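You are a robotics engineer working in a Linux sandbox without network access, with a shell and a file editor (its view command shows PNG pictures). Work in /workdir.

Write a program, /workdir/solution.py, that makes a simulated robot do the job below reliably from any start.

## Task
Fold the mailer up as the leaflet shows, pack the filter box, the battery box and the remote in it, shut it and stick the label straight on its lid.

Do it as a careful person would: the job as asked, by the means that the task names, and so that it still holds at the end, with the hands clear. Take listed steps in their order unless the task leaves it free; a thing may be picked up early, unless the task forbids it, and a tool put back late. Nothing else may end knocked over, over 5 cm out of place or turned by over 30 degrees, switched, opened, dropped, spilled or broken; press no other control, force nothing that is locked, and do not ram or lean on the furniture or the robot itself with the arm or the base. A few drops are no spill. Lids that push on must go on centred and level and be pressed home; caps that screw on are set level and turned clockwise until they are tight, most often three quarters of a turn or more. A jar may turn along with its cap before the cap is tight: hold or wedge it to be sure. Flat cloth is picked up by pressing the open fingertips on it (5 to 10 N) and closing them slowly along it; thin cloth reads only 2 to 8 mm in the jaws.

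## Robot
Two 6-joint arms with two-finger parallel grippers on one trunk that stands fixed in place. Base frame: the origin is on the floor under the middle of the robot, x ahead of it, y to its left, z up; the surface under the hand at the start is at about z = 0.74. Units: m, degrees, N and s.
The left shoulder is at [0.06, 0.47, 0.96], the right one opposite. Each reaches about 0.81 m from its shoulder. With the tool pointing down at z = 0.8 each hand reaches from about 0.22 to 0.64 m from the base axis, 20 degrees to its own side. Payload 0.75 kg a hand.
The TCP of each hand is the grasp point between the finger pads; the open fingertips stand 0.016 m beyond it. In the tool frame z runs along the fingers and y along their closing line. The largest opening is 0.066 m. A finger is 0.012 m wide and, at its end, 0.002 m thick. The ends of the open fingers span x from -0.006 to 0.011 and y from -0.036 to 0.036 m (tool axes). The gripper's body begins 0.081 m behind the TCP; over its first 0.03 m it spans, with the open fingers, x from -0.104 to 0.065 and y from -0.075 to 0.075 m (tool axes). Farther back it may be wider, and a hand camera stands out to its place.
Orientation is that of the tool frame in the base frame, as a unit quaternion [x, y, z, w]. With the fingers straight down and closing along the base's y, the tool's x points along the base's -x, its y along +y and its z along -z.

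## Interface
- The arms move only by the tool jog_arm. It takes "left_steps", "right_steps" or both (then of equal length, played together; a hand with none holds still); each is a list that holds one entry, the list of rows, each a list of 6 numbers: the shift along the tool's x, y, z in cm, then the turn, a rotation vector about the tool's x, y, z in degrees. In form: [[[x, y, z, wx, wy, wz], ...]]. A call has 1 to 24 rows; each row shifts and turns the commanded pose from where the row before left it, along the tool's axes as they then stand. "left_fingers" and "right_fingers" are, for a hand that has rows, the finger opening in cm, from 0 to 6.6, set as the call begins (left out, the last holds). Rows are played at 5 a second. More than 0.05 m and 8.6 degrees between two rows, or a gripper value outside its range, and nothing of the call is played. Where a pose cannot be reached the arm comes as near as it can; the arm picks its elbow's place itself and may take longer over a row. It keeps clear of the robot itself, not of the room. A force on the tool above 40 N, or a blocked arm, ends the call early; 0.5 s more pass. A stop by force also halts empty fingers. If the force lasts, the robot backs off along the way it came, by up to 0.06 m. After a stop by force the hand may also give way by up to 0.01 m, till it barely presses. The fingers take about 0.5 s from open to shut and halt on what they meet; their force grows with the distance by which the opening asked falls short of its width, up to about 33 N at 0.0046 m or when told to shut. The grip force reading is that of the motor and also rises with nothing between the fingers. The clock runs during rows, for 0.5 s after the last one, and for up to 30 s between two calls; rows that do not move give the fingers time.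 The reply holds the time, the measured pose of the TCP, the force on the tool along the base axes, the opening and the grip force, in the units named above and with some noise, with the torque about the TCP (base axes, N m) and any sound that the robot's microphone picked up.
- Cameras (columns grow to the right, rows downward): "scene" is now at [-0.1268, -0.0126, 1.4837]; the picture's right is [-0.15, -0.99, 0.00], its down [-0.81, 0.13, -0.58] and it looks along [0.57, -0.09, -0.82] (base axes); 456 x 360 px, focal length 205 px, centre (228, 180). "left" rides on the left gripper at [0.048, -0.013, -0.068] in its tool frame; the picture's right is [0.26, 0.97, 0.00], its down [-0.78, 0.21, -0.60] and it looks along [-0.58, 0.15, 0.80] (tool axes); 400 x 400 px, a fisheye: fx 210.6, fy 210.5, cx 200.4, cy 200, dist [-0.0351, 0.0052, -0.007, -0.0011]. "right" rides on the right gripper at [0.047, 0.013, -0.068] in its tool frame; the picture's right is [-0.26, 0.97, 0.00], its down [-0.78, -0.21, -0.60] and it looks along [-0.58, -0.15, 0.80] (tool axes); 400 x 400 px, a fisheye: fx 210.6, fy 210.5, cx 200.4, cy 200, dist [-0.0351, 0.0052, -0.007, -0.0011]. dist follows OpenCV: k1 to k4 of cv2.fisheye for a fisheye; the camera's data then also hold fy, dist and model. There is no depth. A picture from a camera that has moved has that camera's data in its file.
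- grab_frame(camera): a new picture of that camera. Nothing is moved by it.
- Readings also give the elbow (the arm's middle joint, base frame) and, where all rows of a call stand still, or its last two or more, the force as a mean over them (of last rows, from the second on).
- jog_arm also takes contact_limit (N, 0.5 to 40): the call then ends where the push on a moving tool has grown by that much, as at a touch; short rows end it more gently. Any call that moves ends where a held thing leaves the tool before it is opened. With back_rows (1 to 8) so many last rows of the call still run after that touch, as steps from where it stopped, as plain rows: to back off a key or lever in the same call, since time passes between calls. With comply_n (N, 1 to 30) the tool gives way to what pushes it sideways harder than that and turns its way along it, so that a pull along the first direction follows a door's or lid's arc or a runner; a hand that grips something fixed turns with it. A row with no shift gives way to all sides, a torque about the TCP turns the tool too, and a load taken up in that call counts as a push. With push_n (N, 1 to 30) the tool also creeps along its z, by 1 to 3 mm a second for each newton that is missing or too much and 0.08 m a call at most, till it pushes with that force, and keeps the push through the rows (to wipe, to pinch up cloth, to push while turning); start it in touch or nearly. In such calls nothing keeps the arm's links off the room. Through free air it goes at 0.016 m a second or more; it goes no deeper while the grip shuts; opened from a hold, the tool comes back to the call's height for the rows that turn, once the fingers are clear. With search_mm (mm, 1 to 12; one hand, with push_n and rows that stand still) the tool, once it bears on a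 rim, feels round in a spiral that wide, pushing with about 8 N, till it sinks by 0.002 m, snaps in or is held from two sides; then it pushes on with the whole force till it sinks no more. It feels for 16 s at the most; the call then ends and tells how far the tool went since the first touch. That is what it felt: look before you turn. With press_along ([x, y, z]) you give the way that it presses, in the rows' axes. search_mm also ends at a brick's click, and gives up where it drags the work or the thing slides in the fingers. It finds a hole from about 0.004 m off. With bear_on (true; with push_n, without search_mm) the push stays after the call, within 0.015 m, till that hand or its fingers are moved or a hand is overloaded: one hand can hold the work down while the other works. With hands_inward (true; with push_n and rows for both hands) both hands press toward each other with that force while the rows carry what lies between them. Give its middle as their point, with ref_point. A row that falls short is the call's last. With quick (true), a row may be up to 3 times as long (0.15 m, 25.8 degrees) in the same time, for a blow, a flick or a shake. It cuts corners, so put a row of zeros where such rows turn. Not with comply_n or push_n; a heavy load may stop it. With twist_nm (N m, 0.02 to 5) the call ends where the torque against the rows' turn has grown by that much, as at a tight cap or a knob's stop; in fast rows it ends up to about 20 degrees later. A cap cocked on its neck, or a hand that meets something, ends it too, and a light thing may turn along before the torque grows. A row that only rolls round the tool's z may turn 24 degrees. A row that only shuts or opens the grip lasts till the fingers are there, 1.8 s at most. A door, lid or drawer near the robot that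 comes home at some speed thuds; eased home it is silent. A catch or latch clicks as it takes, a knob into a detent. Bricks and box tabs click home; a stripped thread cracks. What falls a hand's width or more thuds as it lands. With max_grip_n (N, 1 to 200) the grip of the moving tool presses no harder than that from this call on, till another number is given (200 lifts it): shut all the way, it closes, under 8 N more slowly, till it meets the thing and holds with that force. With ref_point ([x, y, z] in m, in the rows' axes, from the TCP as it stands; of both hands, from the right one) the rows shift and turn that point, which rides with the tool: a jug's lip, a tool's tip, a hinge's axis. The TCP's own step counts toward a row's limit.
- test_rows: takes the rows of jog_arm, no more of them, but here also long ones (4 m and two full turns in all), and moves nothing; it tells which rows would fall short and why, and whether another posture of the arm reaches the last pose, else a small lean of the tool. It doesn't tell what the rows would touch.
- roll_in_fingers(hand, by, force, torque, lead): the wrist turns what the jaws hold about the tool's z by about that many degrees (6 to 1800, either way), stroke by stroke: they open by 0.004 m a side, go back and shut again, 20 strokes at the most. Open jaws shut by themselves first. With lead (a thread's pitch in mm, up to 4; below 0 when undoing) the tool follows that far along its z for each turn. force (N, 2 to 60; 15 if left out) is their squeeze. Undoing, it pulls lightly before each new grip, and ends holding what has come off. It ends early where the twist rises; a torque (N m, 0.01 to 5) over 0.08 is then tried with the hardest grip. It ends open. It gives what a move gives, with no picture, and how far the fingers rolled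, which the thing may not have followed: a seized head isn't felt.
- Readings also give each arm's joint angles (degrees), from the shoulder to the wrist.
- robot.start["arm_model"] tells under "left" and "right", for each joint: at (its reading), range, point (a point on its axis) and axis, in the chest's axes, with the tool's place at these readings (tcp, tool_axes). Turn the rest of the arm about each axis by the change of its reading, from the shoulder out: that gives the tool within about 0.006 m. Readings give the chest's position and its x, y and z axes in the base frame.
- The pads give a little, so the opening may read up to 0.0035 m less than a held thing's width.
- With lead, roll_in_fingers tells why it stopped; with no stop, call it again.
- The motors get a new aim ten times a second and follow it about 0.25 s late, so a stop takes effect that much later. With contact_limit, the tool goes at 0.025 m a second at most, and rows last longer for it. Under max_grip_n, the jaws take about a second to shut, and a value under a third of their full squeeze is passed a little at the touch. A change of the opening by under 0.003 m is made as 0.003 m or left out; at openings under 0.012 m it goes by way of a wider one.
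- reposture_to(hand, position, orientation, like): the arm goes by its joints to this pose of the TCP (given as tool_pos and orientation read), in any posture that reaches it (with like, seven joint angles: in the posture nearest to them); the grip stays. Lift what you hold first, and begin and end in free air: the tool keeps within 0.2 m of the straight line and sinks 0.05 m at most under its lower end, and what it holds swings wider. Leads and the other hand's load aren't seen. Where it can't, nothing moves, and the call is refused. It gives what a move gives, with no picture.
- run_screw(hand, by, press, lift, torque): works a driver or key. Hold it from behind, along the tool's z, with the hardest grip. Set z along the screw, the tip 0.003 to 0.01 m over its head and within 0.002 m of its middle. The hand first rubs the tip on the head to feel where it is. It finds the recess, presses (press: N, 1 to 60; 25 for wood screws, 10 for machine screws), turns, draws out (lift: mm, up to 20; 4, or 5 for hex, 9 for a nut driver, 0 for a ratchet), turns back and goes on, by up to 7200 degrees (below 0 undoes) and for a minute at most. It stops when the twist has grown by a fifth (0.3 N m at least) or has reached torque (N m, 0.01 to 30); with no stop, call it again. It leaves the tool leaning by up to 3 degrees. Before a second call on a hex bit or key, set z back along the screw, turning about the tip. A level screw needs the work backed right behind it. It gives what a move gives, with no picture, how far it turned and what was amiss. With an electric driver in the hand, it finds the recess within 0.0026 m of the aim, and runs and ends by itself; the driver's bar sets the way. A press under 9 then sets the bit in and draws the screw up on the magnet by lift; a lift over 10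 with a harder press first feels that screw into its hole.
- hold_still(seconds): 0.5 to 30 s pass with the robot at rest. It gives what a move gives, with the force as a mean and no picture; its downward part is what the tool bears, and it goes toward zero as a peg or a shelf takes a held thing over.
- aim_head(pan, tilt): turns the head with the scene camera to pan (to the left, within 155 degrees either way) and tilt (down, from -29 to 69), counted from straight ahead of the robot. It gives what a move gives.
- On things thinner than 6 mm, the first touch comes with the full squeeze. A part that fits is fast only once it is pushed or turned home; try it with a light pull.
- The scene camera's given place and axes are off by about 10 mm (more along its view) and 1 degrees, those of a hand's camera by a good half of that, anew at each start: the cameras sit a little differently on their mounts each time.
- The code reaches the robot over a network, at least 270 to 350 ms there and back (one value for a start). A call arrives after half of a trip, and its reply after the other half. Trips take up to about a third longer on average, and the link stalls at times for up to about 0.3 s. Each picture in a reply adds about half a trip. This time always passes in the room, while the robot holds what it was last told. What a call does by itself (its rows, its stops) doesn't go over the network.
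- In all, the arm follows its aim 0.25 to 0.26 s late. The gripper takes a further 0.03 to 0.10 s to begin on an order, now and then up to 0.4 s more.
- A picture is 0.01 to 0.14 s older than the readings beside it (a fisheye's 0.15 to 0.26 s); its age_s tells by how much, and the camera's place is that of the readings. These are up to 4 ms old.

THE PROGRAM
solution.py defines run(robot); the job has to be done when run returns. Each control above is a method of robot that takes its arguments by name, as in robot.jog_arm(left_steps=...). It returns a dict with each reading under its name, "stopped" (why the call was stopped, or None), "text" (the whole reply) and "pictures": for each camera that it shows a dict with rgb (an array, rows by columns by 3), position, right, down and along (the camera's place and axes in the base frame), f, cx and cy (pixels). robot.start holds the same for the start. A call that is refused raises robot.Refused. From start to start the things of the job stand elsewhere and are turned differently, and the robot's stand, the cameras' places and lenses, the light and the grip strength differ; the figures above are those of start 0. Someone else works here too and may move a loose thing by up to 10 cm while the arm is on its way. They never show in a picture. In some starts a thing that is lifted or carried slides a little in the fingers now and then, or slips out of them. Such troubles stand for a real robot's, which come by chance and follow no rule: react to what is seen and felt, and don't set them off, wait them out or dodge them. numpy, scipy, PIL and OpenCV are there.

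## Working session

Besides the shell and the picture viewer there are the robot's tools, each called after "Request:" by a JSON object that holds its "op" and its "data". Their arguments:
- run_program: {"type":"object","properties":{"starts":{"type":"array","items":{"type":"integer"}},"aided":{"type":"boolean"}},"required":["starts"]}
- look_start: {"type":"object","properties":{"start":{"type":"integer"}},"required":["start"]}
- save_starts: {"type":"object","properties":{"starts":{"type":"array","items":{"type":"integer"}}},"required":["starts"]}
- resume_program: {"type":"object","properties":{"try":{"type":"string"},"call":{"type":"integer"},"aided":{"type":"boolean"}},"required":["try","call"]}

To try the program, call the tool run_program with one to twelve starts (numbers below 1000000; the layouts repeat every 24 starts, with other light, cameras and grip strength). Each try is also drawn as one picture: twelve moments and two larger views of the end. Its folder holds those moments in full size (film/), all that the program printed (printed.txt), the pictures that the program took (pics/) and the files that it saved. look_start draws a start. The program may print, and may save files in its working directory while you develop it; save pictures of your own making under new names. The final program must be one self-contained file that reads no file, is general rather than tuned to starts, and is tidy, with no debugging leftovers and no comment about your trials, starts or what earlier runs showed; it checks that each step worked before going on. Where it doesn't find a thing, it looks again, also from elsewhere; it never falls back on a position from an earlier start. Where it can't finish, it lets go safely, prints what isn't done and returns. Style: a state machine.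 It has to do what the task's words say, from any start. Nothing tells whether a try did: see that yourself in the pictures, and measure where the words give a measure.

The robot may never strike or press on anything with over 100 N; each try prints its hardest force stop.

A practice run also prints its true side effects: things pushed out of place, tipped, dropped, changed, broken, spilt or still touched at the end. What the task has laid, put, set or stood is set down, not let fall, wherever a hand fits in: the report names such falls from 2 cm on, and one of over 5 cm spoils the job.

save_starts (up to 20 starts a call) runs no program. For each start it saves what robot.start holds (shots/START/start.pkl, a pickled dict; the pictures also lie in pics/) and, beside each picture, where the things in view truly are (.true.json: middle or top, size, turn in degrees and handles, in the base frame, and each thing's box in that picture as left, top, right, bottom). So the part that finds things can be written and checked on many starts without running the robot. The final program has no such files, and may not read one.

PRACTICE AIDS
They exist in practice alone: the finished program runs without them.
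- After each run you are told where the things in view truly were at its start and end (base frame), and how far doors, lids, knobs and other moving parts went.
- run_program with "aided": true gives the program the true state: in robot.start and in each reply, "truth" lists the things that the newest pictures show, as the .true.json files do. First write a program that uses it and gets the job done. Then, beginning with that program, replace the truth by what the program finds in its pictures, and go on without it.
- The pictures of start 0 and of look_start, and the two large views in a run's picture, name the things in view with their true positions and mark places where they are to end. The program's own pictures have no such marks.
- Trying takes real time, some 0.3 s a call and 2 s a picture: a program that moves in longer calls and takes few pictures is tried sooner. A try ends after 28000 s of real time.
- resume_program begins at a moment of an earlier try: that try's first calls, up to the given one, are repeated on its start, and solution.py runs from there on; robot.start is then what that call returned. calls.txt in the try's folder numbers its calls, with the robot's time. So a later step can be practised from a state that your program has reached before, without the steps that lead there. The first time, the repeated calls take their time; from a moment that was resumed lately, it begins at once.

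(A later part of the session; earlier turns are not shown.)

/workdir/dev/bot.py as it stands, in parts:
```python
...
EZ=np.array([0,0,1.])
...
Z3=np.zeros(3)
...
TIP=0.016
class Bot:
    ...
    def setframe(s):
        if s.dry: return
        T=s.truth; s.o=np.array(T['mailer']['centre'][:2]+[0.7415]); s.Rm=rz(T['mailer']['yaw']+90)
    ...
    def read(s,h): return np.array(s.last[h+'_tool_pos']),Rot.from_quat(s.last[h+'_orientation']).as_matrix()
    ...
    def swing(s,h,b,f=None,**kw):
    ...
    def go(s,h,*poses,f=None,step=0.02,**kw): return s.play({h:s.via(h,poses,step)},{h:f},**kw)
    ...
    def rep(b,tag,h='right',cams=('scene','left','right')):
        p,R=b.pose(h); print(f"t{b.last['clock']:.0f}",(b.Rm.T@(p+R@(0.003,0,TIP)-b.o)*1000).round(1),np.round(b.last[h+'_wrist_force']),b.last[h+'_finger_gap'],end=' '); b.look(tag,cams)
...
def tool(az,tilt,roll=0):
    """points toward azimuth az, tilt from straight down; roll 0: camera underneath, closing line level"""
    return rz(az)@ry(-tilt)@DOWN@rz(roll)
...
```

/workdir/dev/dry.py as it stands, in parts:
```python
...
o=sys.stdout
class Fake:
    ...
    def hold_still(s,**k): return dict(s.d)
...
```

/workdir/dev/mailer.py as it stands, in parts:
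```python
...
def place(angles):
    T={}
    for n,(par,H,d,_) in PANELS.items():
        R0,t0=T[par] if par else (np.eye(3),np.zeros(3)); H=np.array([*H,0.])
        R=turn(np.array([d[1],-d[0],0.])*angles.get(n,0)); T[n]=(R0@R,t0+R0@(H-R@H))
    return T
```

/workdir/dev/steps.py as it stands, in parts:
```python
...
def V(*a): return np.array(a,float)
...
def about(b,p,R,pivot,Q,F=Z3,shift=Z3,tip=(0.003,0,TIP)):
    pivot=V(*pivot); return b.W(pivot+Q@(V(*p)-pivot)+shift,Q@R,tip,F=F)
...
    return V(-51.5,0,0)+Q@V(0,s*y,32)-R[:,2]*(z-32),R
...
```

```bash
cd /workdir && cat dev/kin.py dev/bot.py dev/steps.py solution.py
```

```text
import numpy as np
from scipy.spatial.transform import Rotation as Rot
np.set_printoptions(precision=3,suppress=True,linewidth=200)
HANDS=('left','right')
SIDE={'left':1,'right':-1}
DOWN=np.diag([-1.,1,-1])
def rx(a):
    c,s=np.cos(np.radians(a)),np.sin(np.radians(a)); return np.array([[1,0,0],[0,c,-s],[0,s,c]])
def ry(a):
    c,s=np.cos(np.radians(a)),np.sin(np.radians(a)); return np.array([[c,0,s],[0,1,0],[-s,0,c]])
def rz(a):
    c,s=np.cos(np.radians(a)),np.sin(np.radians(a)); return np.array([[c,-s,0],[s,c,0],[0,0,1]])
def unit(v):
    v=np.asarray(v,float); return v/np.linalg.norm(v)
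def rotvec(R): return np.degrees(Rot.from_matrix(R).as_rotvec())
def turn(v): return Rot.from_rotvec(np.radians(v)).as_matrix()
UP,FORE,HAND=0.3058,0.3,0.1998
R0=np.array([[0,0,1.],[0,1,0],[-1,0,0]])
LO=np.array([-175,-104,2,-175,-105,-175]); HI=np.array([175,70,178,175,126,175])
def shoulder(h): return np.array([0.06,0.47*SIDE[h],0.96])
def fk(h,q):
    s=-SIDE[h]
    A=rz(s*q[0]); e=shoulder(h)+A@ry(q[1]-78.77)@[UP,0,0]; B=A@ry(q[1]+q[2]-90); w=e+B@[FORE,0,0]
    R=B@rx(s*q[3])@ry(q[4])@rx(s*q[5])@R0
    return w+R[:,2]*HAND,R,e,w
def ik(h,p,R,flip=False):
    s=-SIDE[h]; d=np.asarray(p)-R[:,2]*HAND-shoulder(h)
    a=np.degrees(np.arctan2(d[1],d[0])); D=np.linalg.norm(d)
    if D>UP+FORE: return None
    el=np.degrees(np.arcsin(d[2]/D))
    e1=el+np.degrees(np.arccos((UP**2+D*D-FORE**2)/(2*UP*D))); e2=el-np.degrees(np.arccos((FORE**2+D*D-UP**2)/(2*FORE*D)))
    q2=78.77-e1; q3=90-q2-e2
    M=(rz(a)@ry(-e2)).T@R@R0.T
    sg=-1 if flip else 1
    q5=sg*np.degrees(np.arccos(np.clip(M[0,0],-1,1)))
    q4=np.degrees(np.arctan2(sg*M[1,0],-sg*M[2,0])); q6=np.degrees(np.arctan2(sg*M[0,1],sg*M[0,2]))
    return np.array([s*a,q2,q3,s*q4,q5,s*q6])
def frame(z,x):
    z=unit(z); x=np.asarray(x,float); x=unit(x-z*(x@z)); return np.column_stack([x,np.cross(z,x),z])
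def axes(h,q):
    s=-SIDE[h]; A=rz(s*q[0]); B=A@ry(q[1]+q[2]-90); C=B@rx(s*q[3]); p,R,e,w=fk(h,q); sh=shoulder(h)
    return np.array([[0,0,s],A[:,1],A[:,1],s*B[:,0],C[:,1],s*R[:,2]]),np.array([sh,sh,e,w,w,w]),p,R
def grav(h,q):
    ax,pt,p,R=axes(h,q); sh,e,w=pt[0],pt[2],pt[3]
    M=[(1,0.8,sh+(e-sh)*0.68),(2,0.32,e+(w-e)*0.35),(3,0.41,e+(w-e)*0.84),(4,0.11,w+R[:,2]*0.047),(5,0.65,w+R[:,2]*0.1-R[:,0]*0.01)]
    return np.array([sum(ax[j]@np.cross(c-pt[j],[0,0,-9.81*m]) for k,m,c in M if k>=j) for j in range(6)])
from mailer import *
EZ=np.array([0,0,1.])
import pickle,time
W0=np.array([.16,.4,.28,.14,.2,.18]); W1=np.array([0,.1,.05,0,0,0]); SAG=np.array([.3,.17,.10,.5,.3,.5])
Z3=np.zeros(3)
def cs(u): return np.cos(np.radians(u))
def sn(u): return np.sin(np.radians(u))
def Fo(a): return a[2] if len(a)>2 else Z3
TIP=0.016
class Bot:
    def __init__(s,robot,off):
        s.r=robot; s.last=robot.start; s.off=off
        s.log=[]; s.moves=[]; s.truth={t['name']:t for t in robot.start.get('truth',[])}; s.cmd={}; s.dir={}; s.aim={}; s.tau={h:np.zeros(6) for h in HANDS}
        for h in HANDS:
            p,R=s.read(h)
            s.last=robot.reposture_to(hand=h,position=list(p),orientation=list(Rot.from_matrix(R).as_quat()),like=s.last[h+'_joint angles']); s.cmd[h]=(p,R); s.aim[h]=s.pose(h); s.dir[h]=np.zeros(6)
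        s.dry=False; s.ang={}; s.snap('scene'); s.setframe(); s.dry=type(robot).__name__=='Fake'
        if s.dry: robot.off=off
    def setframe(s):
        if s.dry: return
        T=s.truth; s.o=np.array(T['mailer']['centre'][:2]+[0.7415]); s.Rm=rz(T['mailer']['yaw']+90)
    def W(s,p,R,tip=(0.003,0,TIP),F=Z3):
        R=s.Rm@R; return (s.o+s.Rm@np.array(p)/1000-R@tip,R,s.Rm@F)
    def read(s,h): return np.array(s.last[h+'_tool_pos']),Rot.from_quat(s.last[h+'_orientation']).as_matrix()
    def q(s,h):
        q=np.delete(s.last[h+'_joint angles'],2); ax,pt,p,R=axes(h,q); J=np.radians(np.cross(ax,p-pt).T)
        return q+np.linalg.pinv(J)@(s.read(h)[0]-p)
    def pose(s,h): return fk(h,s.q(h)+s.off[h])[:2]
    def line(s,a,b,step=0.02,ang=5,n=None):
        rv=rotvec(a[1].T@b[1]); d=np.asarray(b[0])-a[0]
        n=n or int(max(np.linalg.norm(d)/step,np.linalg.norm(rv)/ang,np.linalg.norm(Fo(a)-Fo(b))/3))+1
        return [(a[0]+d*i/n,a[1]@turn(rv*i/n),Fo(a)+(Fo(b)-Fo(a))*i/n) for i in range(1,n+1)]
    def play(s,paths,fingers={},quiet=True,**kw):
        n=max(len(p) for p in paths.values()); C={}
        for h,p in paths.items():
            p=list(p)+[p[-1]]*(n-len(p)); q0=s.q(h); C[h]=[]
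            for i,x in enumerate(p):
                q=ik(h,*x[:2])
                if q is None: raise Exception(f'unreachable {h} {x[0]}')
                q2=ik(h,*x[:2],flip=True)
                if np.abs(q2-q0).sum()<np.abs(q-q0).sum(): q=q2
                if (q<LO).any() or (q>HI).any(): raise Exception(f'limit {h} {q}')
                q=q-s.off[h]; ax,pt,pp,RR=axes(h,q); tau=np.cross(ax,pp+RR[:,2]*TIP-pt)@Fo(x); g=grav(h,q)-tau; d=q-q0+0.05*(tau-s.tau[h]); s.tau[h]=tau
                s.dir[h]=np.clip(s.dir[h]+d/0.03,-1,1); ff=s.dir[h]*(W0+W1*abs(g))-SAG*g
                if i==0: C[h].append(fk(h,q0+ff)[:2])
                C[h].append(fk(h,q+ff)[:2]); q0=q
            s.aim[h]=p[-1]
        for k in range(0,n+1,24):
            a=dict(kw)
            for h,p in C.items():
                rows=[]; c=s.cmd[h]
                for x in p[k:k+24]:
                    rows.append([float(v) for v in [*(c[1].T@(x[0]-c[0])*100),*rotvec(c[1].T@x[1])]]); c=x
                s.cmd[h]=c; a[h+'_steps']=[rows]
                if fingers.get(h) is not None: a[h+'_fingers']=fingers[h]
            r=s.last=s.r.jog_arm(**a)
            extra=[l for l in r['text'].split('\n') if not l.startswith(('clock','left_','right_','chest','head','left joints','right joints'))]
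            if extra: print('   !',extra)
            if r['stopped'] or 'out of reach' in r['text']:
                for h in paths: s.cmd[h]=s.read(h)
                raise Exception('stopped')
        if not quiet:
            for h in paths: s.report(h)
        return r
    def report(s,h):
        pm,Rm=s.pose(h); p,R=s.aim[h][:2]; r=s.last
        print(f"t{r['clock']} {h[0]} tip",(s.Rm.T@(pm+Rm[:,2]*TIP-s.o)*1000).round(1),'err',(s.Rm.T@(pm-p)*1000).round(1),'q',s.q(h).round(0),'F',r[h+'_wrist_force'],'gap',r[h+'_finger_gap'])
    def swing(s,h,b,f=None,**kw):
        a=s.aim[h]; qa=s.q(h)+s.off[h]; qb=ik(h,*b[:2])
        if qb is None: raise Exception(f'unreachable {b[0]}')
        qf=ik(h,*b[:2],flip=True)
        if abs(qb[3])>125 or abs(qb[5])>175: qb=qf
        def at(t):
            q=qa+(qb-qa)*t
            for _ in range(4):
                ax,pt,p,R=axes(h,q); q[:3]+=np.degrees(np.linalg.solve(np.cross(ax,p-pt)[:3].T,a[0]+(b[0]-a[0])*t-p))
            return fk(h,q)[:2]
        n=int(np.abs(qb-qa).max()/8)+2
        while True:
            path=[at(t) for t in np.linspace(0,1,n)]
            if all(len(s.line(u,v))==1 for u,v in zip(path,path[1:])): break
            n+=2
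        return s.play({h:path[1:]},{h:f},**kw)
    def via(s,h,poses,step):
        path=[]; a=s.aim[h]
        for x in poses: path+=s.line(a,x,step); a=x
        return path
    def go(s,h,*poses,f=None,step=0.02,**kw): return s.play({h:s.via(h,poses,step)},{h:f},**kw)
    def both(s,l,r,f=None,step=0.02,**kw):
        P={h:[] for h in HANDS}; a=[s.aim[h] for h in HANDS]
        for x in zip(l,r):
            n=max(len(s.line(a[i],x[i],step)) for i in (0,1))
            for i in (0,1): P[HANDS[i]]+=s.line(a[i],x[i],n=n)
            a=x
        return s.play(P,{h:f for h in HANDS},**kw)
    def snap(s,c,tag=''):
        r=s.r.grab_frame(camera=c); pic=dict(r['pictures'][c]); pic['cam']=c; pic['tag']=tag
        pic['state']={k:v for k,v in s.last.items() if k not in('pictures','truth','text','arm_model')}
        pic['truth']={t['name']:t for t in r.get('truth',[])}; s.truth.update(pic['truth'])
        s.log.append(pic); return pic
    def look(s,tag,cams=('scene','left','right')):
        T={}
        for c in cams: T.update(s.snap(c,tag)['truth'])
        m=T.get('mailer',{}); 
        print(len(s.log)-len(cams),tag,m.get('centre'),m.get('yaw'),m.get('tilt'),' '.join(f"{''.join(w[0] for w in n.split()[1:])}={t['now']:.0f}" for n,t in sorted(T.items()) if 'now' in t and abs(t['now'])>0.5))
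    def drag(b,x,y,a):
        W=b.W; a0=np.degrees(np.arctan2(b.Rm[1,0],b.Rm[0,0]))
        L=tool(-70,20,-90); R=tool(70,20,90); F=(0,0,-5)
        b.swing('left',W([0,95,60],L),f=0); b.swing('right',W([0,-95,60],R),f=0)
        b.both([W([0,95,10],L)],[W([0,-95,10],R)]); b.both([W([0,95,2],L),W([0,95,2],L,F=F)],[W([0,-95,2],R),W([0,-95,2],R,F=F)],step=0.004,quiet=False)
        o0=b.o.copy(); l=[];r=[]
        for t in np.linspace(0,1,8)[1:]:
            b.o=o0+(np.array([x,y,0.7415])-o0)*t; b.Rm=rz(a0+(a-a0)*t); l.append(W([0,95,2],L,F=F)); r.append(W([0,-95,2],R,F=F))
        b.both(l,r,step=0.005,quiet=False)
        b.both([W([0,95,2],L),W([0,95,60],L)],[W([0,-95,2],R),W([0,-95,60],R)]); b.look('dragged'); b.setframe()
    def rep(b,tag,h='right',cams=('scene','left','right')):
        p,R=b.pose(h); print(f"t{b.last['clock']:.0f}",(b.Rm.T@(p+R@(0.003,0,TIP)-b.o)*1000).round(1),np.round(b.last[h+'_wrist_force']),b.last[h+'_finger_gap'],end=' '); b.look(tag,cams)
    def save(s): pickle.dump(s.log,open('log.pkl','wb'))
OFF5={'left':np.array([-0.33,0.15,-0.1,0.95,-2.87,1.45]),'right':np.array([1.39,0.28,-0.1,-4.76,0.69,-0.12])}
def tool(az,tilt,roll=0):
    """points toward azimuth az, tilt from straight down; roll 0: camera underneath, closing line level"""
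    return rz(az)@ry(-tilt)@DOWN@rz(roll)
OFF11={'left':np.array([0.16,-0.14,0,-0.31,-2.85,0.58]),'right':np.array([-0.86,-0.35,0.01,3.05,-0.04,-0.52])}
OFF2={'left':np.array([1.27,0.34,-0.31,-3.87,-2.06,0.25]),'right':np.array([0.67,0.07,0.06,-1.4,-1.29,-0.9])}
from bot import *
EX=np.array([1.,0,0]); EY=np.array([0,1.,0])
def V(*a): return np.array(a,float)
def e(u): return V(cs(u),0,sn(u))
def start(b):
    b.go('right',(np.array([0.33,-0.25,1.0]),DOWN))
    b.drag(0.405,-0.02,-3)
def front(b):
    W=b.W; rep=b.rep
    HR=tool(-90,45,-90); hp=V(-20,65,2.5)
    b.go('left',W(hp+EZ*40,HR))
    t=(0.003,0.034,TIP); N=18
    P=lambda u,z=1.5,dn=0: W([-49,-70,z],tool(0,2.3-u,90),t,F=-EZ*dn)
    b.swing('right',P(0,25),f=6.6); b.go('right',P(0,5),P(0),P(0,dn=N),step=0.004)
    b.go('right',*[P(0,dn=N)]*6,f=0,max_grip_n=11); rep('shut',cams=['left'])
    b.go('right',*[P(u,dn=N) for u in range(3,46,3)]); rep('lift',cams=['left'])
    b.go('left',W(hp+EZ*5,HR)); b.go('left',W(hp,HR),W(hp,HR,F=-EZ*8),step=0.004)
    b.go('right',P(45),P(45,20),P(10,60),f=6.6,max_grip_n=200); rep('rel',cams=['left'])
    b.go('left',W(hp,HR),W(hp+EZ*20,HR)); rep('free'); b.setframe()
    R=tool(78,40,90); H=V(-51.5,-45,0); hp=V(32,-35,2.5)
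    b.swing('right',W([-110,-60,70],R),f=0)
    b.go('left',W(hp+EZ*15,HR)); b.go('left',W(hp,HR),W(hp,HR,F=-EZ*14),step=0.004)
    b.go('right',W([-124,-45,30],R),W([-122,-45,4],R))
    U=range(17,96,6)
    arc=lambda u: W(H+e(180-u)*62+V(-3,0,-15),R,F=EX*5*cs(u))
    b.both([W(hp,HR,F=-EZ*14-EX*3) for u in U],[arc(u) for u in U],step=0.005); rep('90')
    over=lambda u: W(H+e(180-u)*45+e(270-u)*(2.5+4*sn(u)),R)
    last=100
    for top,wait in ((140,0),(140,10),(160,0),(170,0)):
        b.go('right',*[over(u) for u in range(last,top+1,10)],step=0.006)
        if wait: b.r.hold_still(seconds=wait)
        rep(f'over{top}',cams=['right','left'])
        b.go('right',*[over(u) for u in range(top,49,-10)],step=0.01); rep('rel',cams=['right','left']); last=60
    b.go('right',W([-100,-60,100],R)); b.go('left',W(hp,HR),W(hp+EZ*20,HR),W([20,120,100],HR)); rep('front'); b.setframe()
def about(b,p,R,pivot,Q,F=Z3,shift=Z3,tip=(0.003,0,TIP)):
    pivot=V(*pivot); return b.W(pivot+Q@(V(*p)-pivot)+shift,Q@R,tip,F=F)
def handle(h,wall,z=32,y=45,tilt=30,roll=180):
    s=SIDE[h]; Q=ry(wall-90); R=Q@tool(-90*s,tilt,roll)
    return V(-51.5,0,0)+Q@V(0,s*y,32)-R[:,2]*(z-32),R
def back(b):
    W=b.W; rep=b.rep
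    Hd=lambda base,z=32: about(b,*handle('right',84,z,35,12,0),(-51.5,0,0),ry(-base))
    b.swing('right',Hd(0,110),f=3); b.go('right',Hd(0),step=0.01); b.go('right',Hd(0),Hd(0),f=0); rep('held',cams=['left'])
    b.Rm=rz(10); b.go('right',Hd(0))
    def G(base,back,lid,y=66,F=Z3): return W(V(-51.5,y,0)+103*e(base)+62.8*e(back)+65*e(lid),ry(-lid)@tool(-90,90,-90),F=F)
    b.swing('left',G(28,27,27,200),f=6.6)
    b.go('right',*[Hd(u) for u in range(3,31,3)]); rep('tilted')
    b.go('left',G(26,24,23,150),G(26,24,23),step=0.01); rep('in','left'); b.go('left',*[G(26,24,23)]*3,f=0); rep('shut','left')
    U=np.linspace(1,0,9)
    b.both([G(26*u,55-31*u,48-25*u) for u in U],[Hd(30*u) for u in U]); rep('flat','left')
    lid=lambda u: 48+(u-55)*0.2
    for top in (85,110,135):
        b.go('left',*[G(0,u,lid(u)) for u in range(top-20,top+1,5)]); rep(f'b{top}','left')
    b.go('left',G(0,141,65,F=-EZ*15)); b.r.hold_still(seconds=6); rep('press','left')
    b.go('left',*[G(0,u,lid(u)) for u in range(135,84,-5)]); rep('b85','left')
    b.go('left',G(0,85,54),G(0,85,54),f=4); b.go('left',G(0,85,54,170)); rep('rel','left')
import sys; sys.path.insert(0,'/workdir/dev')
from steps import *
def run(robot):
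    sys.stdout=open("out.txt","w",buffering=1)
    b=Bot(robot,OFF2)
    try:
        if b.dry: start(b); front(b)
        back(b)
    finally: b.save()
```

```bash
cd /workdir && cat dev/mailer.py dev/coll.py dev/dry.py dev/cam.py dev/o
```

```text
from kin import *
def mirror(half): return half+[(x,-y) for x,y in half[::-1]]
# name: parent, hinge point, outward direction, outline (flat, mm)
PANELS={'base':(None,(0,0),(1,0),mirror([(-51.5,88.2),(51.5,88.2)])),
 'front':('base',(-51.5,0),(-1,0),mirror([(-114,85),(-51.5,85)])),
 'back':('base',(51.5,0),(1,0),mirror([(51.5,85),(114.3,85)])),
 'lid':('back',(114.3,0),(1,0),mirror([(114.3,77.3),(213.8,77.3)])),
 'tuck':('lid',(213.8,0),(1,0),mirror([(213.8,71.7),(251.5,71.7),(263.8,66.2),(270.2,53.7)]))}
for h,s in SIDE.items():
    for n,par,y,pts in [('front ear','front',85,[(-112,85),(-110.7,107),(-96.4,132),(-57,132),(-55,85)]),
        ('back ear','back',85,[(55,85),(57,132),(96.4,132),(110.7,107),(112,85)]),
        ('outer','base',88.2,[(-52.7,88.2),(-52.7,151.3),(52.7,151.3),(52.7,88.2)]),
        ('top',h+' outer',151.3,[(-48.8,151.3),(-48.8,158.1),(48.8,158.1),(48.8,151.3)]),
        ('inner',h+' top',158.1,[(-48.5,158.1),(-45.5,219),(45.5,219),(48.5,158.1)]),
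        ('wing','lid',77.3,[(117,77.3),(119.8,90.8),(127.3,103.2),(142.1,117.9),(159.8,130.2),(188.6,130.2),(207,77.3)])]:
        PANELS[f'{h} {n}']=(par,(0,s*y),(0,s),[(x,s*v) for x,v in pts][::s])
TRUE={'front':'front wall','back':'back wall','lid':'lid','tuck':'tuck flap'}
for h in HANDS: TRUE.update({f'{h} {a}':f'{h} {b}' for a,b in [('front ear','front ear'),('back ear','back ear'),('outer','outer wall'),('top','wall top'),('inner','inner wall'),('wing','lid wing')]})
def place(angles):
    T={}
    for n,(par,H,d,_) in PANELS.items():
        R0,t0=T[par] if par else (np.eye(3),np.zeros(3)); H=np.array([*H,0.])
        R=turn(np.array([d[1],-d[0],0.])*angles.get(n,0)); T[n]=(R0@R,t0+R0@(H-R@H))
    return T
from kin import *
from scipy.spatial import ConvexHull
import itertools,functools
def box(x,y,z): return np.array(list(itertools.product(x,y,z)),float)
@functools.lru_cache(None)
def pieces(g):
    P={}
    for s in (1,-1):
        P['f+' if s>0 else 'f-']=np.vstack([box((-3,9),(s*g/2,s*(g/2+2)),(16,)),box((-26,26),(s*g/2,s*(g/2+27)),(-46,)),box((-20,20),(s*g/2,s*(g/2+27)),(-80,))])
    P['rail']=box((-24,24),(-77,77),(-80,-110)); P['cam']=box((24,65),(-22,22),(-72,-105)); P['brk']=box((-115,-24),(-24,24),(-90,-150)); P['wrist']=box((-30,30),(-30,30),(-110,-215))
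    out={}
    for n,V in P.items():
        H=ConvexHull(V); E={tuple(sorted((s[i],s[i-1]))) for s in H.simplices for i in range(3)}
        out[n]=(V,np.unique(H.equations.round(6),axis=0),np.vstack([np.linspace(V[a],V[b],int(np.linalg.norm(V[a]-V[b])/10)+2) for a,b in E]))
    return out
def check(S):
    """S: hand -> (p m,R,gap mm). returns {what: (clearance mm, part)}"""
    o={}
    def put(k,d,n):
        if k not in o or d<o[k][0]: o[k]=(round(float(d)),n)
    for h,(p,R,g) in S.items():
        for n,(V,eq,pts) in pieces(round(g)).items():
            X=pts@R.T+p*1000
            if n[0]!='f': put(h[0]+'-table',X[:,2].min()-740,n)
            put(h[0]+'-plate',np.maximum(X[:,0]-185,X[:,2]-833).min(),n)
            put(h[0]+'-feeder',np.maximum(X[:,1]+255,X[:,2]-818).min(),n); put(h[0]+'-items',np.maximum(200-X[:,1],X[:,2]-766).min(),n)
            for h2,(p2,R2,g2) in S.items():
                if h2==h or np.linalg.norm(p-p2)>0.4: continue
                Y=(X-p2*1000)@R2
                for n2,(_,eq2,_) in pieces(round(g2)).items(): put('hands',(Y@eq2[:,:3].T+eq2[:,3]).max(1).min(),f'{h[0]}.{n}/{n2}')
    return o
import sys,pickle,json,runpy,os,traceback; sys.path.insert(0,'/workdir/dev')
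from coll import *
o=sys.stdout
class Fake:
    Refused=RuntimeError; dry=True
    def __init__(s,st):
        s.start=pickle.load(open(f'/workdir/shots/{st}/start.pkl','rb')); T={}
        for c in ['scene','left','right']:
            for t in json.load(open(f'/workdir/shots/{st}/pics/000_{c}.true.json'))['things']: T[t['name']]=t
        s.start['truth']=list(T.values()); s.d=dict(s.start); s.d['text']='clock'; s.P={}; s.off={h:np.zeros(6) for h in HANDS}
        for h in HANDS: s.put(h,np.array(s.d[h+'_tool_pos']),Rot.from_quat(s.d[h+'_orientation']).as_matrix())
    def q(s,h): return np.delete(s.d[h+'_joint angles'],2)
    def put(s,h,p,R):
        s.P[h]=(p,R); q0=s.q(h); Q=[ik(h,p,R,f) for f in (0,1)]
        q=min(Q,key=lambda q:np.abs(q-q0).sum())
        s.d[h+'_tool_pos']=list(p); s.d[h+'_orientation']=list(Rot.from_matrix(R).as_quat()); s.d[h+'_joint angles']=list(np.insert(q,2,0))
    def reposture_to(s,hand,position,orientation,like=None): s.put(hand,np.array(position),Rot.from_quat(orientation).as_matrix()); return dict(s.d)
    def jog_arm(s,**k):
        worst={}
        for h in HANDS:
            if h+'_fingers' in k: s.d[h+'_finger_gap']=k[h+'_fingers']/100
        for i in range(max(len(k.get(h+'_steps',[[]])[0]) for h in HANDS)):
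            c={}
            for h in HANDS:
                if h+'_steps' not in k: continue
                r=k[h+'_steps'][0][i]
                assert np.linalg.norm(r[:3])<5 and np.linalg.norm(r[3:])<8.6,r
                p,R=s.P[h]; q0=s.q(h); s.put(h,p+R@r[:3]/100,R@turn(r[3:])); q=s.q(h)
                if q[2]<40: c[h[0]+'-elbow']=(round(q[2]-40),'')
                if abs(q[4])<12: c[h[0]+'-sing']=(round(abs(q[4])-12),'')
                if q[1]>66: c[h[0]+'-q2']=(round(70-q[1]),'')
                if abs(q-q0).max()>25: c[h[0]+'-jump']=(-round(abs(q-q0).max()),f'q5={q[4]:.0f}')
            c.update(check({h:(*fk(h,s.q(h)+s.off[h])[:2],s.d[h+'_finger_gap']*1000) for h in HANDS}))
            for n,v in c.items():
                if v[0]<8 and (n not in worst or v<worst[n]): worst[n]=v
        if worst: print([f.lineno for f in traceback.extract_stack() if os.path.basename(f.filename) in('solution.py','steps.py')][-2:],worst,file=o)
        return dict(s.d)
    def grab_frame(s,camera): return s.start
    def hold_still(s,**k): return dict(s.d)
    aim_head=hold_still
os.chdir('/tmp'); sys.stdout=open('/tmp/dry.txt','w')
try: runpy.run_path('/workdir/solution.py')['run'](Fake(int(sys.argv[1]))); print('dry ok',file=o)
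except Exception as e:
    print([f'{os.path.basename(f.filename)}:{f.lineno}' for f in traceback.extract_tb(e.__traceback__)],repr(e),file=o)
from kin import *
import cv2
from scipy.ndimage import map_coordinates
def campose(p): return np.array(p['position'],float),Rot.from_matrix(np.column_stack([p['right'],p['down'],p['along']])).as_matrix()
def project(p,X,pose=None):
    c,R=pose if pose is not None else campose(p)
    Y=(np.asarray(X)-c)@R
    if 'dist' not in p: return Y[...,:2]/Y[...,2:]*p['f']+[p['cx']-0.5,p['cy']-0.5]
    r=np.hypot(Y[...,0],Y[...,1])+1e-12; t=np.arctan2(r,Y[...,2]); t=np.minimum(t,1.45); k=p['dist']; t2=t*t
    d=t*(1+t2*(k[0]+t2*(k[1]+t2*(k[2]+t2*k[3]))))/r
    return np.stack([Y[...,0]*d*p['f']+p['cx']-0.5,Y[...,1]*d*p['fy']+p['cy']-0.5],-1)
def sample(im,uv): return map_coordinates(im,[uv[...,1],uv[...,0]],order=1,mode='nearest')
def tealness(rgb):
    x=cv2.GaussianBlur(rgb.astype(np.float32),(0,0),0.6)
    return (2*x[...,1]-x[...,0]-x[...,2])/(x.sum(-1)+30)
#!/bin/bash
d=$(ls -d /workdir/runs/* | tail -1); grep -v ' tip \[' $d/out.txt; tail -1 $d/calls.txt
[ -n "$1" ] && python /workdir/dev/show.py - "$1" ${2:-3} ${3:-1}
exit 0
```

```bash
cd /workdir && cat runs/023_start2/out.txt | cut -c1-250; ls runs/023_start2 runs/023_start2/film tools viz; cat dev/show.py; python -c "
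import json
d=json.load(open('shots/2/pics/000_scene.true.json'))
for t in d['things']: print(t)
print([k for k in d])
"
```

```text
t150 [-55.3 -34.3  30.9] [-6. -8.  4.] 0.0017 1 held [0.402, -0.019, 0.742] -88.0 0 fw=84 lfe=-1
t159 [-69.7 -35.3  26. ] [2. 3. 5.] 0.0017 2 tilted [0.402, -0.02, 0.742] -81.0 0 fw=54 lfe=-1 rfe=-1 row=1
t164 [157.2  64.5  94.5] [-14.   7.   8.] 0.0655 5 in [0.402, -0.02, 0.742] -81.0 0 fw=54 rfe=-1 row=1
t168 [158.9  65.7  95.7] [ 12.  -6. -10.] 0.0 8 shut [0.402, -0.02, 0.742] -81.0 0 fw=54 rfe=-1 row=1
t172 [129.4  64.9  96.3] [ 14.  -6. -12.] 0.0 11 flat [0.403, -0.02, 0.742] -82.0 0 fw=84 lfe=-1 rfe=-1 row=1
t175 [ 94.9  65.5 112.1] [ 13.  -7. -12.] 0.0 14 b85 [0.403, -0.019, 0.742] -82.0 0 fw=84 lfe=-1 rfe=-1 row=1
t178 [ 62.7  65.7 111.6] [ 11.  -6. -11.] 0.0 17 b110 [0.404, -0.019, 0.742] -82.0 0 fw=84 lfe=-1 rbe=1 rfe=-1 row=1
t182 [ 35.8  64.9 102.2] [ 4. -1.  4.] 0.0 20 b135 [0.404, -0.019, 0.742] -82.0 0 fw=84 lfe=-1 rbe=1 rfe=-1 row=1
t185 [26.1 68.  86. ] [ 2. -1.  4.] 0.0 23 press [0.404, -0.019, 0.742] -82.0 0 fw=84 lfe=-1 rbe=1 rfe=-1 row=1
t198 [ 95.3  65.7 113.9] [-11.   5.   7.] 0.0 26 b85 [0.404, -0.019, 0.742] -82.0 0 fw=84 lfe=-1 rbe=1 rfe=-1 row=1
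t203 [ 94.3 169.7 113.6] [  9.  -3. -13.] 0.04 29 rel [0.404, -0.019, 0.742] -82.0 0 fw=84 lfe=-1 rbe=1 rfe=-1 row=1
runs/023_start2:
calls.txt
film
film.png
log.pkl
out.txt
pics
printed.txt
solution.py

runs/023_start2/film:
00_136s.png
01_139s.png
02_159s.png
03_159s.png
04_165s.png
05_172s.png
06_175s.png
07_182s.png
08_192s.png
09_192s.png
10_203s.png
11_204s.png

tools:

viz:
a.png
all0.png
all1.png
calib.pkl
fric.pkl
mosaic.png
import sys,pickle,glob,numpy as np,cv2
# usage: show.py run idx,idx,... cols scale
run=sys.argv[1]
d=sorted(glob.glob('/workdir/runs/*'))[-1] if run=='-' else glob.glob(f'/workdir/runs/{int(run):03d}_*')[0]
L=pickle.load(open(d+'/log.pkl','rb'))
idx=range(len(L)) if sys.argv[2]=='all' else eval('['+sys.argv[2]+']')
cols=int(sys.argv[3]); sc=float(sys.argv[4]); S=int(400*sc)
ims=[]
for i in idx:
    p=L[i]; im=p['rgb'][...,::-1]
    if p['cam']!='scene': im=im[::-1,::-1]
    else: im=im[80:280,128:328]
    im=cv2.resize(np.ascontiguousarray(im),(S,S),interpolation=cv2.INTER_CUBIC)
    im=(255*(im/255.)**0.75).astype(np.uint8)
    cv2.putText(im,f"{i} {p['cam'][0]} {p['tag']}",(5,18),0,0.55,(0,0,255),2); ims.append(im)
while len(ims)%cols: ims.append(ims[0]*0)
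cv2.imwrite('/workdir/viz/a.png',np.vstack([np.hstack(ims[i:i+cols]) for i in range(0,len(ims),cols)]))
{'name': 'mailer', 'centre': [0.347, 0.01, 0.741], 'size': [0.176, 0.103, 0.003], 'yaw': -69.0, 'tilt': 0, 'foot_top_z': [0.74, 0.743], 'box': [201, 140, 246, 171]}
{'name': 'filter box', 'centre': [0.444, 0.343, 0.756], 'size': [0.058, 0.05, 0.016], 'yaw': 108.0, 'tilt': 0, 'foot_top_z': [0.748, 0.764], 'box': [142, 129, 157, 143]}
{'name': 'mailer inside', 'top': [0.351, 0.011, 0.743], 'size': [0.132, 0.076], 'yaw': -69.0}
{'name': 'battery box', 'centre': [0.368, 0.319, 0.756], 'size': [0.056, 0.036, 0.017], 'yaw': 115.0, 'tilt': 0, 'foot_top_z': [0.748, 0.765], 'box': [145, 143, 160, 156]}
{'name': 'remote', 'centre': [0.518, 0.367, 0.756], 'size': [0.054, 0.038, 0.017], 'yaw': 102.0, 'tilt': 0, 'foot_top_z': [0.748, 0.765], 'box': [141, 119, 153, 128]}
{'name': 'label', 'centre': [0.389, -0.322, 0.815], 'size': [0.09, 0.07, 0.0], 'yaw': -76.0, 'tilt': 0, 'foot_top_z': [0.815, 0.816], 'box': [289, 127, 316, 144]}
{'name': 'order board', 'centre': [0.449, 0.345, 0.744], 'size': [0.14, 0.26, 0.008], 'yaw': 108.0, 'tilt': 0, 'foot_top_z': [0.74, 0.748], 'box': [132, 113, 171, 164]}
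{'name': 'mailer left lid wing', 'centre': [0.465, 0.162, 0.741], 'handles': [[0.466, 0.187, 0.741]], 'moves': 'turns', 'axis': [0.93, 0.36, 0.0], 'pivot': [0.472, 0.14, 0.741], 'now': 0.0, 'shut_open': [90.0, 0.0], 'box': [183, 126, 198, 141]}
{'name': 'mailer left back ear', 'centre': [0.385, 0.139, 0.741], 'handles': [[0.375, 0.154, 0.741]], 'moves': 'turns', 'axis': [0.93, 0.36, 0.0], 'pivot': [0.395, 0.119, 0.741], 'now': 0.0, 'shut_open': [90.0, 0.0], 'box': [188, 141, 201, 154]}
{'name': 'mailer front wall', 'centre': [0.27, -0.02, 0.741], 'moves': 'turns', 'axis': [-0.36, 0.93, 0.0], 'pivot': [0.299, -0.009, 0.741], 'now': 0.0, 'shut_open': [90.0, 0.0], 'box': [209, 158, 252, 180]}
{'name': 'mailer left inner wall', 'centre': [0.28, 0.186, 0.741], 'handles': [[0.271, 0.208, 0.741]], 'moves': 'turns', 'axis': [0.93, 0.36, 0.0], 'pivot': [0.291, 0.157, 0.741], 'now': -0.0, 'shut_open': [90.0, 0.0], 'box': [172, 157, 192, 180]}
{'name': 'mailer left front ear', 'centre': [0.233, 0.081, 0.741], 'handles': [[0.23, 0.098, 0.741]], 'moves': 'turns', 'axis': [0.93, 0.36, 0.0], 'pivot': [0.239, 0.059, 0.741], 'now': -0.0, 'shut_open': [90.0, 0.0], 'box': [198, 171, 212, 180]}
{'name': 'mailer left wall top', 'centre': [0.292, 0.154, 0.741], 'moves': 'turns', 'axis': [0.93, 0.36, 0.0], 'pivot': [0.293, 0.151, 0.741], 'now': -0.0, 'shut_open': [90.0, 0.0], 'box': [185, 157, 193, 176]}
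{'name': 'mailer right front ear', 'centre': [0.309, -0.12, 0.741], 'handles': [[0.319, -0.134, 0.741]], 'moves': 'turns', 'axis': [-0.93, -0.36, 0.0], 'pivot': [0.299, -0.099, 0.741], 'now': -0.0, 'shut_open': [90.0, 0.0], 'box': [246, 155, 260, 169]}
{'name': 'mailer left outer wall', 'centre': [0.304, 0.122, 0.741], 'moves': 'turns', 'axis': [0.93, 0.36, 0.0], 'pivot': [0.316, 0.092, 0.741], 'now': -0.0, 'shut_open': [90.0, 0.0], 'box': [186, 152, 208, 176]}
{'name': 'mailer right outer wall', 'centre': [0.39, -0.102, 0.741], 'moves': 'turns', 'axis': [-0.93, -0.36, 0.0], 'pivot': [0.379, -0.073, 0.741], 'now': -0.0, 'shut_open': [90.0, 0.0], 'box': [237, 136, 259, 158]}
['time_s', 'things']
```

View /workdir/start0/pics/000_scene.png

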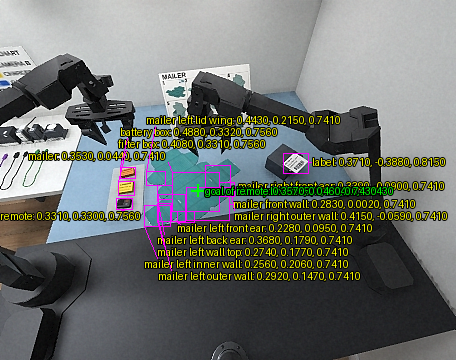

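```bash
cd /workdir && python - <<'E'
s=open('dev/steps.py').read()
s=s[:s.index('def back(b):')]
s+='''def on(b,panel,ang,p,R,F=Z3,tip=(0.003,0,TIP)):
    Q,t=place(ang)[panel]; return b.W(Q@V(*p)+t,Q@R,tip,F=F)
def press(b,h,p,R,N=14):
    p=V(*p,2.5); b.swing(h,b.W(p+EZ*90,R),f=0); b.go(h,b.W(p+EZ*12,R)); b.go(h,b.W(p,R),b.W(p,R,F=-EZ*N),step=0.004)
def up(b,h,d=(0,0,90),f=None):
    a=b.aim[h]; b.go(h,a[:2],a[:2],(a[0]+b.Rm@V(*d)/1000,a[1]),f=f)
def back(b):
    W=b.W; rep=b.rep
    Hd=lambda lift,roll,z=32: about(b,*handle('right',84,z,35,12,0),(-51.5,-35,0),rx(roll),shift=EZ*lift)
    b.swing('right',Hd(0,0,110),f=3); b.go('right',Hd(0,0),step=0.01); b.go('right',Hd(0,0),Hd(0,0),f=0); rep('held',cams=['left'])
    b.o[0]=0.375; b.Rm=rz(5); b.go('right',Hd(25,7),step=0.01)
    S=lambda y: W((174,y,3),tool(-90,62,-90),(0.003,0.034,TIP))
    b.swing('left',W((150,150,60),tool(-90,62,-90),(0.003,0.034,TIP)),f=6.6); b.go('left',S(145)); rep('tilted')
    b.go('left',S(105),step=0.01); b.go('right',Hd(0,0),step=0.01); up(b,'right',f=3); rep('down',cams=['scene','left']); b.setframe()
    press(b,'right',(-24,-78),tool(90,50,0))
    b.go('left',*[S(105)]*4,f=0); rep('shut','left',cams=['scene','left'])
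    G=lambda u,lid=0,F=Z3: on(b,'left wing',{'back':u,'lid':lid,'left wing':np.interp(u,[15,50],[28,0])},(174,91,0),tool(-90,90,-90),F)
    last=15
    for top in (45,90,120):
        b.go('left',*[G(u) for u in range(last,top+1,5)]); rep(f'b{top}','left',cams=['scene','left']); last=top
    b.go('left',G(130,-5),G(141,-10)); b.r.hold_still(seconds=6); rep('press','left')
    b.go('left',*[G(u) for u in range(130,79,-5)]); rep('b80','left',cams=['scene','left'])
    up(b,'left',(0,70,0),f=4); rep('rel','left')
'''
open('dev/steps.py','w').write(s)
E
python dev/dry.py 2
```

```text
[7, 6] {'r-elbow': (-13, '')}
[8, 52] {'l-items': (-10, 'rail')}
[8, 53] {'l-items': (-10, 'rail')}
[8, 53] {'l-items': (-6, 'rail')}
[53, 45] {'l-items': (-6, 'rail')}
[54, 43] {'l-items': (-6, 'rail')}
[54, 43] {'l-items': (-6, 'rail')}
[54, 43] {'l-items': (-6, 'rail'), 'r-feeder': (7, 'wrist')}
[8, 55] {'l-items': (-9, 'rail'), 'r-feeder': (7, 'wrist')}
[8, 59] {'r-feeder': (7, 'wrist'), 'l-items': (-7, 'rail')}
[8, 59] {'l-items': (0, 'rail'), 'r-feeder': (7, 'wrist')}
['dry.py:42', 'solution.py:8', 'steps.py:59', 'bot.py:88', 'bot.py:42'] Exception('limit left [  30.742   42.397  115.844  123.759   77.494 -177.05 ]')
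```

```bash
cd /workdir && python - <<'E'
s=open('dev/bot.py').read()
s=s.replace("def swing(s,h,b,f=None,**kw):","def swing(s,h,b,f=None,flip=None,**kw):").replace("if abs(qb[3])>125 or abs(qb[5])>175: qb=qf","if flip or flip is None and (abs(qb[3])>125 or abs(qb[5])>175): qb=qf")
open('dev/bot.py','w').write(s)
s=open('dev/steps.py').read()
s=s.replace("(0.003,0.034,TIP)),f=6.6); b.go('left',S(145))","(0.003,0.034,TIP)),f=6.6,flip=True); b.go('left',S(145))").replace("tool(-90,62,-90)","tool(-90,57,-90)").replace("[28,0]","[33,0]").replace("S(105)","S(109)")
open('dev/steps.py','w').write(s)
E
python dev/dry.py 2
```

```text
[7, 6] {'r-elbow': (-13, '')}
[8, 52] {'l-sing': (-11, '')}
[8, 52] {'l-items': (-4, 'f+')}
[8, 53] {'l-items': (-1, 'rail')}
[8, 53] {'l-items': (0, 'rail')}
[53, 45] {'l-items': (0, 'rail')}
[54, 43] {'l-items': (0, 'rail')}
[54, 43] {'l-items': (0, 'rail')}
[54, 43] {'l-items': (0, 'rail'), 'r-feeder': (7, 'wrist')}
[8, 55] {'l-items': (-4, 'rail'), 'r-feeder': (7, 'wrist')}
[8, 59] {'r-feeder': (7, 'wrist'), 'l-items': (-3, 'rail')}
[8, 59] {'l-items': (1, 'rail'), 'r-feeder': (7, 'wrist')}
[8, 59] {'r-feeder': (7, 'wrist')}
[8, 60] {'r-feeder': (7, 'wrist')}
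[8, 61] {'r-feeder': (7, 'wrist')}
[62, 45] {'r-feeder': (7, 'wrist')}
dry ok
```

Request:
{"op": "resume_program", "data": {"try": "021_start2", "call": 69, "aided": true}}

```text
start 2: the program ran to its end; ended at 213 s after 47 calls; force stops 0; side effects: spares mailer is still touched; picture: runs/024_start2/film.png
truly, at the start (base frame, m): mailer middle [0.347, 0.01, 0.741], turned -69.0 degrees; filter box middle [0.444, 0.343, 0.756], turned 108.0 degrees; mailer inside top [0.351, 0.011, 0.743], turned -69.0 degrees; battery box middle [0.368, 0.319, 0.756], turned 115.0 degrees; remote middle [0.518, 0.367, 0.756], turned 102.0 degrees; label middle [0.389, -0.322, 0.815], turned -76.0 degrees; order board middle [0.449, 0.345, 0.744], turned 108.0 degrees; mailer left lid wing middle [0.465, 0.162, 0.741], turned to 0.0 degrees (shut 90.0, open 0.0); mailer left back ear middle [0.385, 0.139, 0.741], turned to 0.0 degrees (shut 90.0, open 0.0); mailer front wall middle [0.27, -0.02, 0.741], turned to 0.0 degrees (shut 90.0, open 0.0); mailer left inner wall middle [0.28, 0.186, 0.741], turned to -0.0 degrees (shut 90.0, open 0.0); mailer left front ear middle [0.233, 0.081, 0.741], turned to -0.0 degrees (shut 90.0, open 0.0); mailer left wall top middle [0.292, 0.154, 0.741], turned to -0.0 degrees (shut 90.0, open 0.0); mailer right front ear middle [0.309, -0.12, 0.741], turned to -0.0 degrees (shut 90.0, open 0.0); mailer left outer wall middle [0.304, 0.122, 0.741], turned to -0.0 degrees (shut 90.0, open 0.0); mailer right outer wall middle [0.39, -0.102, 0.741], turned to -0.0 degrees (shut 90.0, open 0.0)
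truly, at the end (base frame, m): mailer middle [0.373, -0.027, 0.741], turned -89.0 degrees; filter box middle [0.444, 0.343, 0.756], turned 108.0 degrees; mailer inside top [0.377, -0.027, 0.743], turned -89.0 degrees; battery box middle [0.368, 0.319, 0.756], turned 115.0 degrees; label middle [0.389, -0.322, 0.815], turned -76.0 degrees; mailer right front ear middle [0.32, -0.135, 0.771], turned to -1.0 degrees (shut 90.0, open 0.0); mailer right outer wall middle [0.375, -0.147, 0.742], turned to 0.6 degrees (shut 90.0, open 0.0); mailer right wall top middle [0.376, -0.182, 0.742], turned to 1.1 degrees (shut 90.0, open 0.0); mailer right back ear middle [0.434, -0.133, 0.771], turned to -0.7 degrees (shut 90.0, open 0.0); mailer left lid wing middle [0.447, 0.074, 0.852], turned to 9.5 degrees (shut 90.0, open 0.0); mailer front wall middle [0.318, -0.028, 0.772], turned to 83.8 degrees (shut 90.0, open 0.0); mailer right inner wall middle [0.377, -0.216, 0.743], turned to 0.2 degrees (shut 90.0, open 0.0); mailer back wall middle [0.432, -0.026, 0.772], turned to 75.5 degrees (shut 90.0, open 0.0); mailer left back ear middle [0.43, 0.082, 0.771], turned to 0.0 degrees (shut 90.0, open 0.0); mailer left inner wall middle [0.369, 0.162, 0.742], turned to -0.1 degrees (shut 90.0, open 0.0); mailer right lid wing middle [0.461, -0.124, 0.849], turned to -15.4 degrees (shut 90.0, open 0.0)
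truly, parts that move: mailer left lid wing turns from 90 (shut) to 0 (open) degrees: 0 at the start, 0 to 30.7 on the way, 9.5 at the end; mailer left back ear turns from 90 (shut) to 0 (open) degrees: 0 at the start, 0 to 0 on the way, 0 at the end; mailer front wall turns from 90 (shut) to 0 (open) degrees: 0 at the start, 0 to 86.4 on the way, 83.8 at the end; mailer left inner wall turns from 90 (shut) to 0 (open) degrees: -0 at the start, -0.1 to -0 on the way, -0.1 at the end; mailer left front ear turns from 90 (shut) to 0 (open) degrees: -0 at the start, -1.1 to -0 on the way, -1.1 at the end; mailer left wall top turns from 90 (shut) to 0 (open) degrees: -0 at the start, -0.2 to -0 on the way, -0.2 at the end; mailer right front ear turns from 90 (shut) to 0 (open) degrees: -0 at the start, -1.1 to -0 on the way, -1 at the end; mailer left outer wall turns from 90 (shut) to 0 (open) degrees: -0 at the start, -0.1 to 0.1 on the way, -0.1 at the end
```

```bash
cd /workdir && dev/o
```

```text
t150 [-55.8 -33.8  31.7] [-2. -3. -1.] 0.0017 1 held [0.401, -0.018, 0.742] -89.0 0 fw=84 lfe=-1
t161 [-55.6 -39.2  56.5] [ 6.  8. -6.] 0.0017 2 tilted [0.373, -0.02, 0.769] -87.0 8 fw=80 lfe=-1 rfe=-1 row=1
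t168 [-54.3 -35.2 119.4] [-1. -2. -8.] 0.0299 5 down [0.373, -0.02, 0.745] -87.0 2 fw=84 lfe=-1 llw=3 rfe=-1 row=1
t179 [177.5  93.8  26.8] [-14.   7.   5.] 0.0017 7 shut [0.377, -0.022, 0.746] -90.0 3 bw=3 fw=84 llw=31 l=-3 rbe=2 rfe=-1 row=3
t184 [144.9  97.8  83.3] [-8.  7.  7.] 0.002 9 b45 [0.377, -0.022, 0.745] -90.0 2 bw=40 fw=84 llw=8 l=7 rbe=1 rfe=-1 row=2
t189 [ 62.4  98.7 120.3] [ 13.   2. -12.] 0.002 11 b90 [0.377, -0.022, 0.746] -90.0 3 bw=90 fw=84 llw=6 rbe=-2 rfe=-1 rlw=1 row=3
t193 [  3.4  99.9 105.7] [ 6. 11.  7.] 0.002 13 b120 [0.371, -0.025, 0.746] -88.0 3 bw=116 fw=84 lfe=-1 llw=5 rbe=-3 rfe=-1 rlw=-6 row=3 rwt=1
t196 [-21.8 100.3  88.8] [ 4. 16.  8.] 0.002 15 press [0.369, -0.026, 0.746] -87.0 3 bw=133 fw=84 lfe=-1 llw=5 rbe=-4 rfe=-1 rlw=-31 row=3 rwt=1
t208 [ 76.1  95.  118.1] [-11.   9.   8.] 0.0017 18 b80 [0.373, -0.027, 0.746] -89.0 3 bw=81 fw=84 llw=2 rbe=-1 rfe=-1 row=3 rwt=1
t211 [ 73.8 161.6 118.1] [ 10.  -5. -12.] 0.0397 20 rel [0.373, -0.027, 0.741] -89.0 0 bw=76 fw=84 llw=10 rbe=-1 rfe=-1 rlw=-15 row=1 rwt=1
116 212.6 s grab_frame
```

```bash
cd /workdir && python dev/show.py - "3,15,17,20,21,22" 3 1
```

```text
(no output)
```

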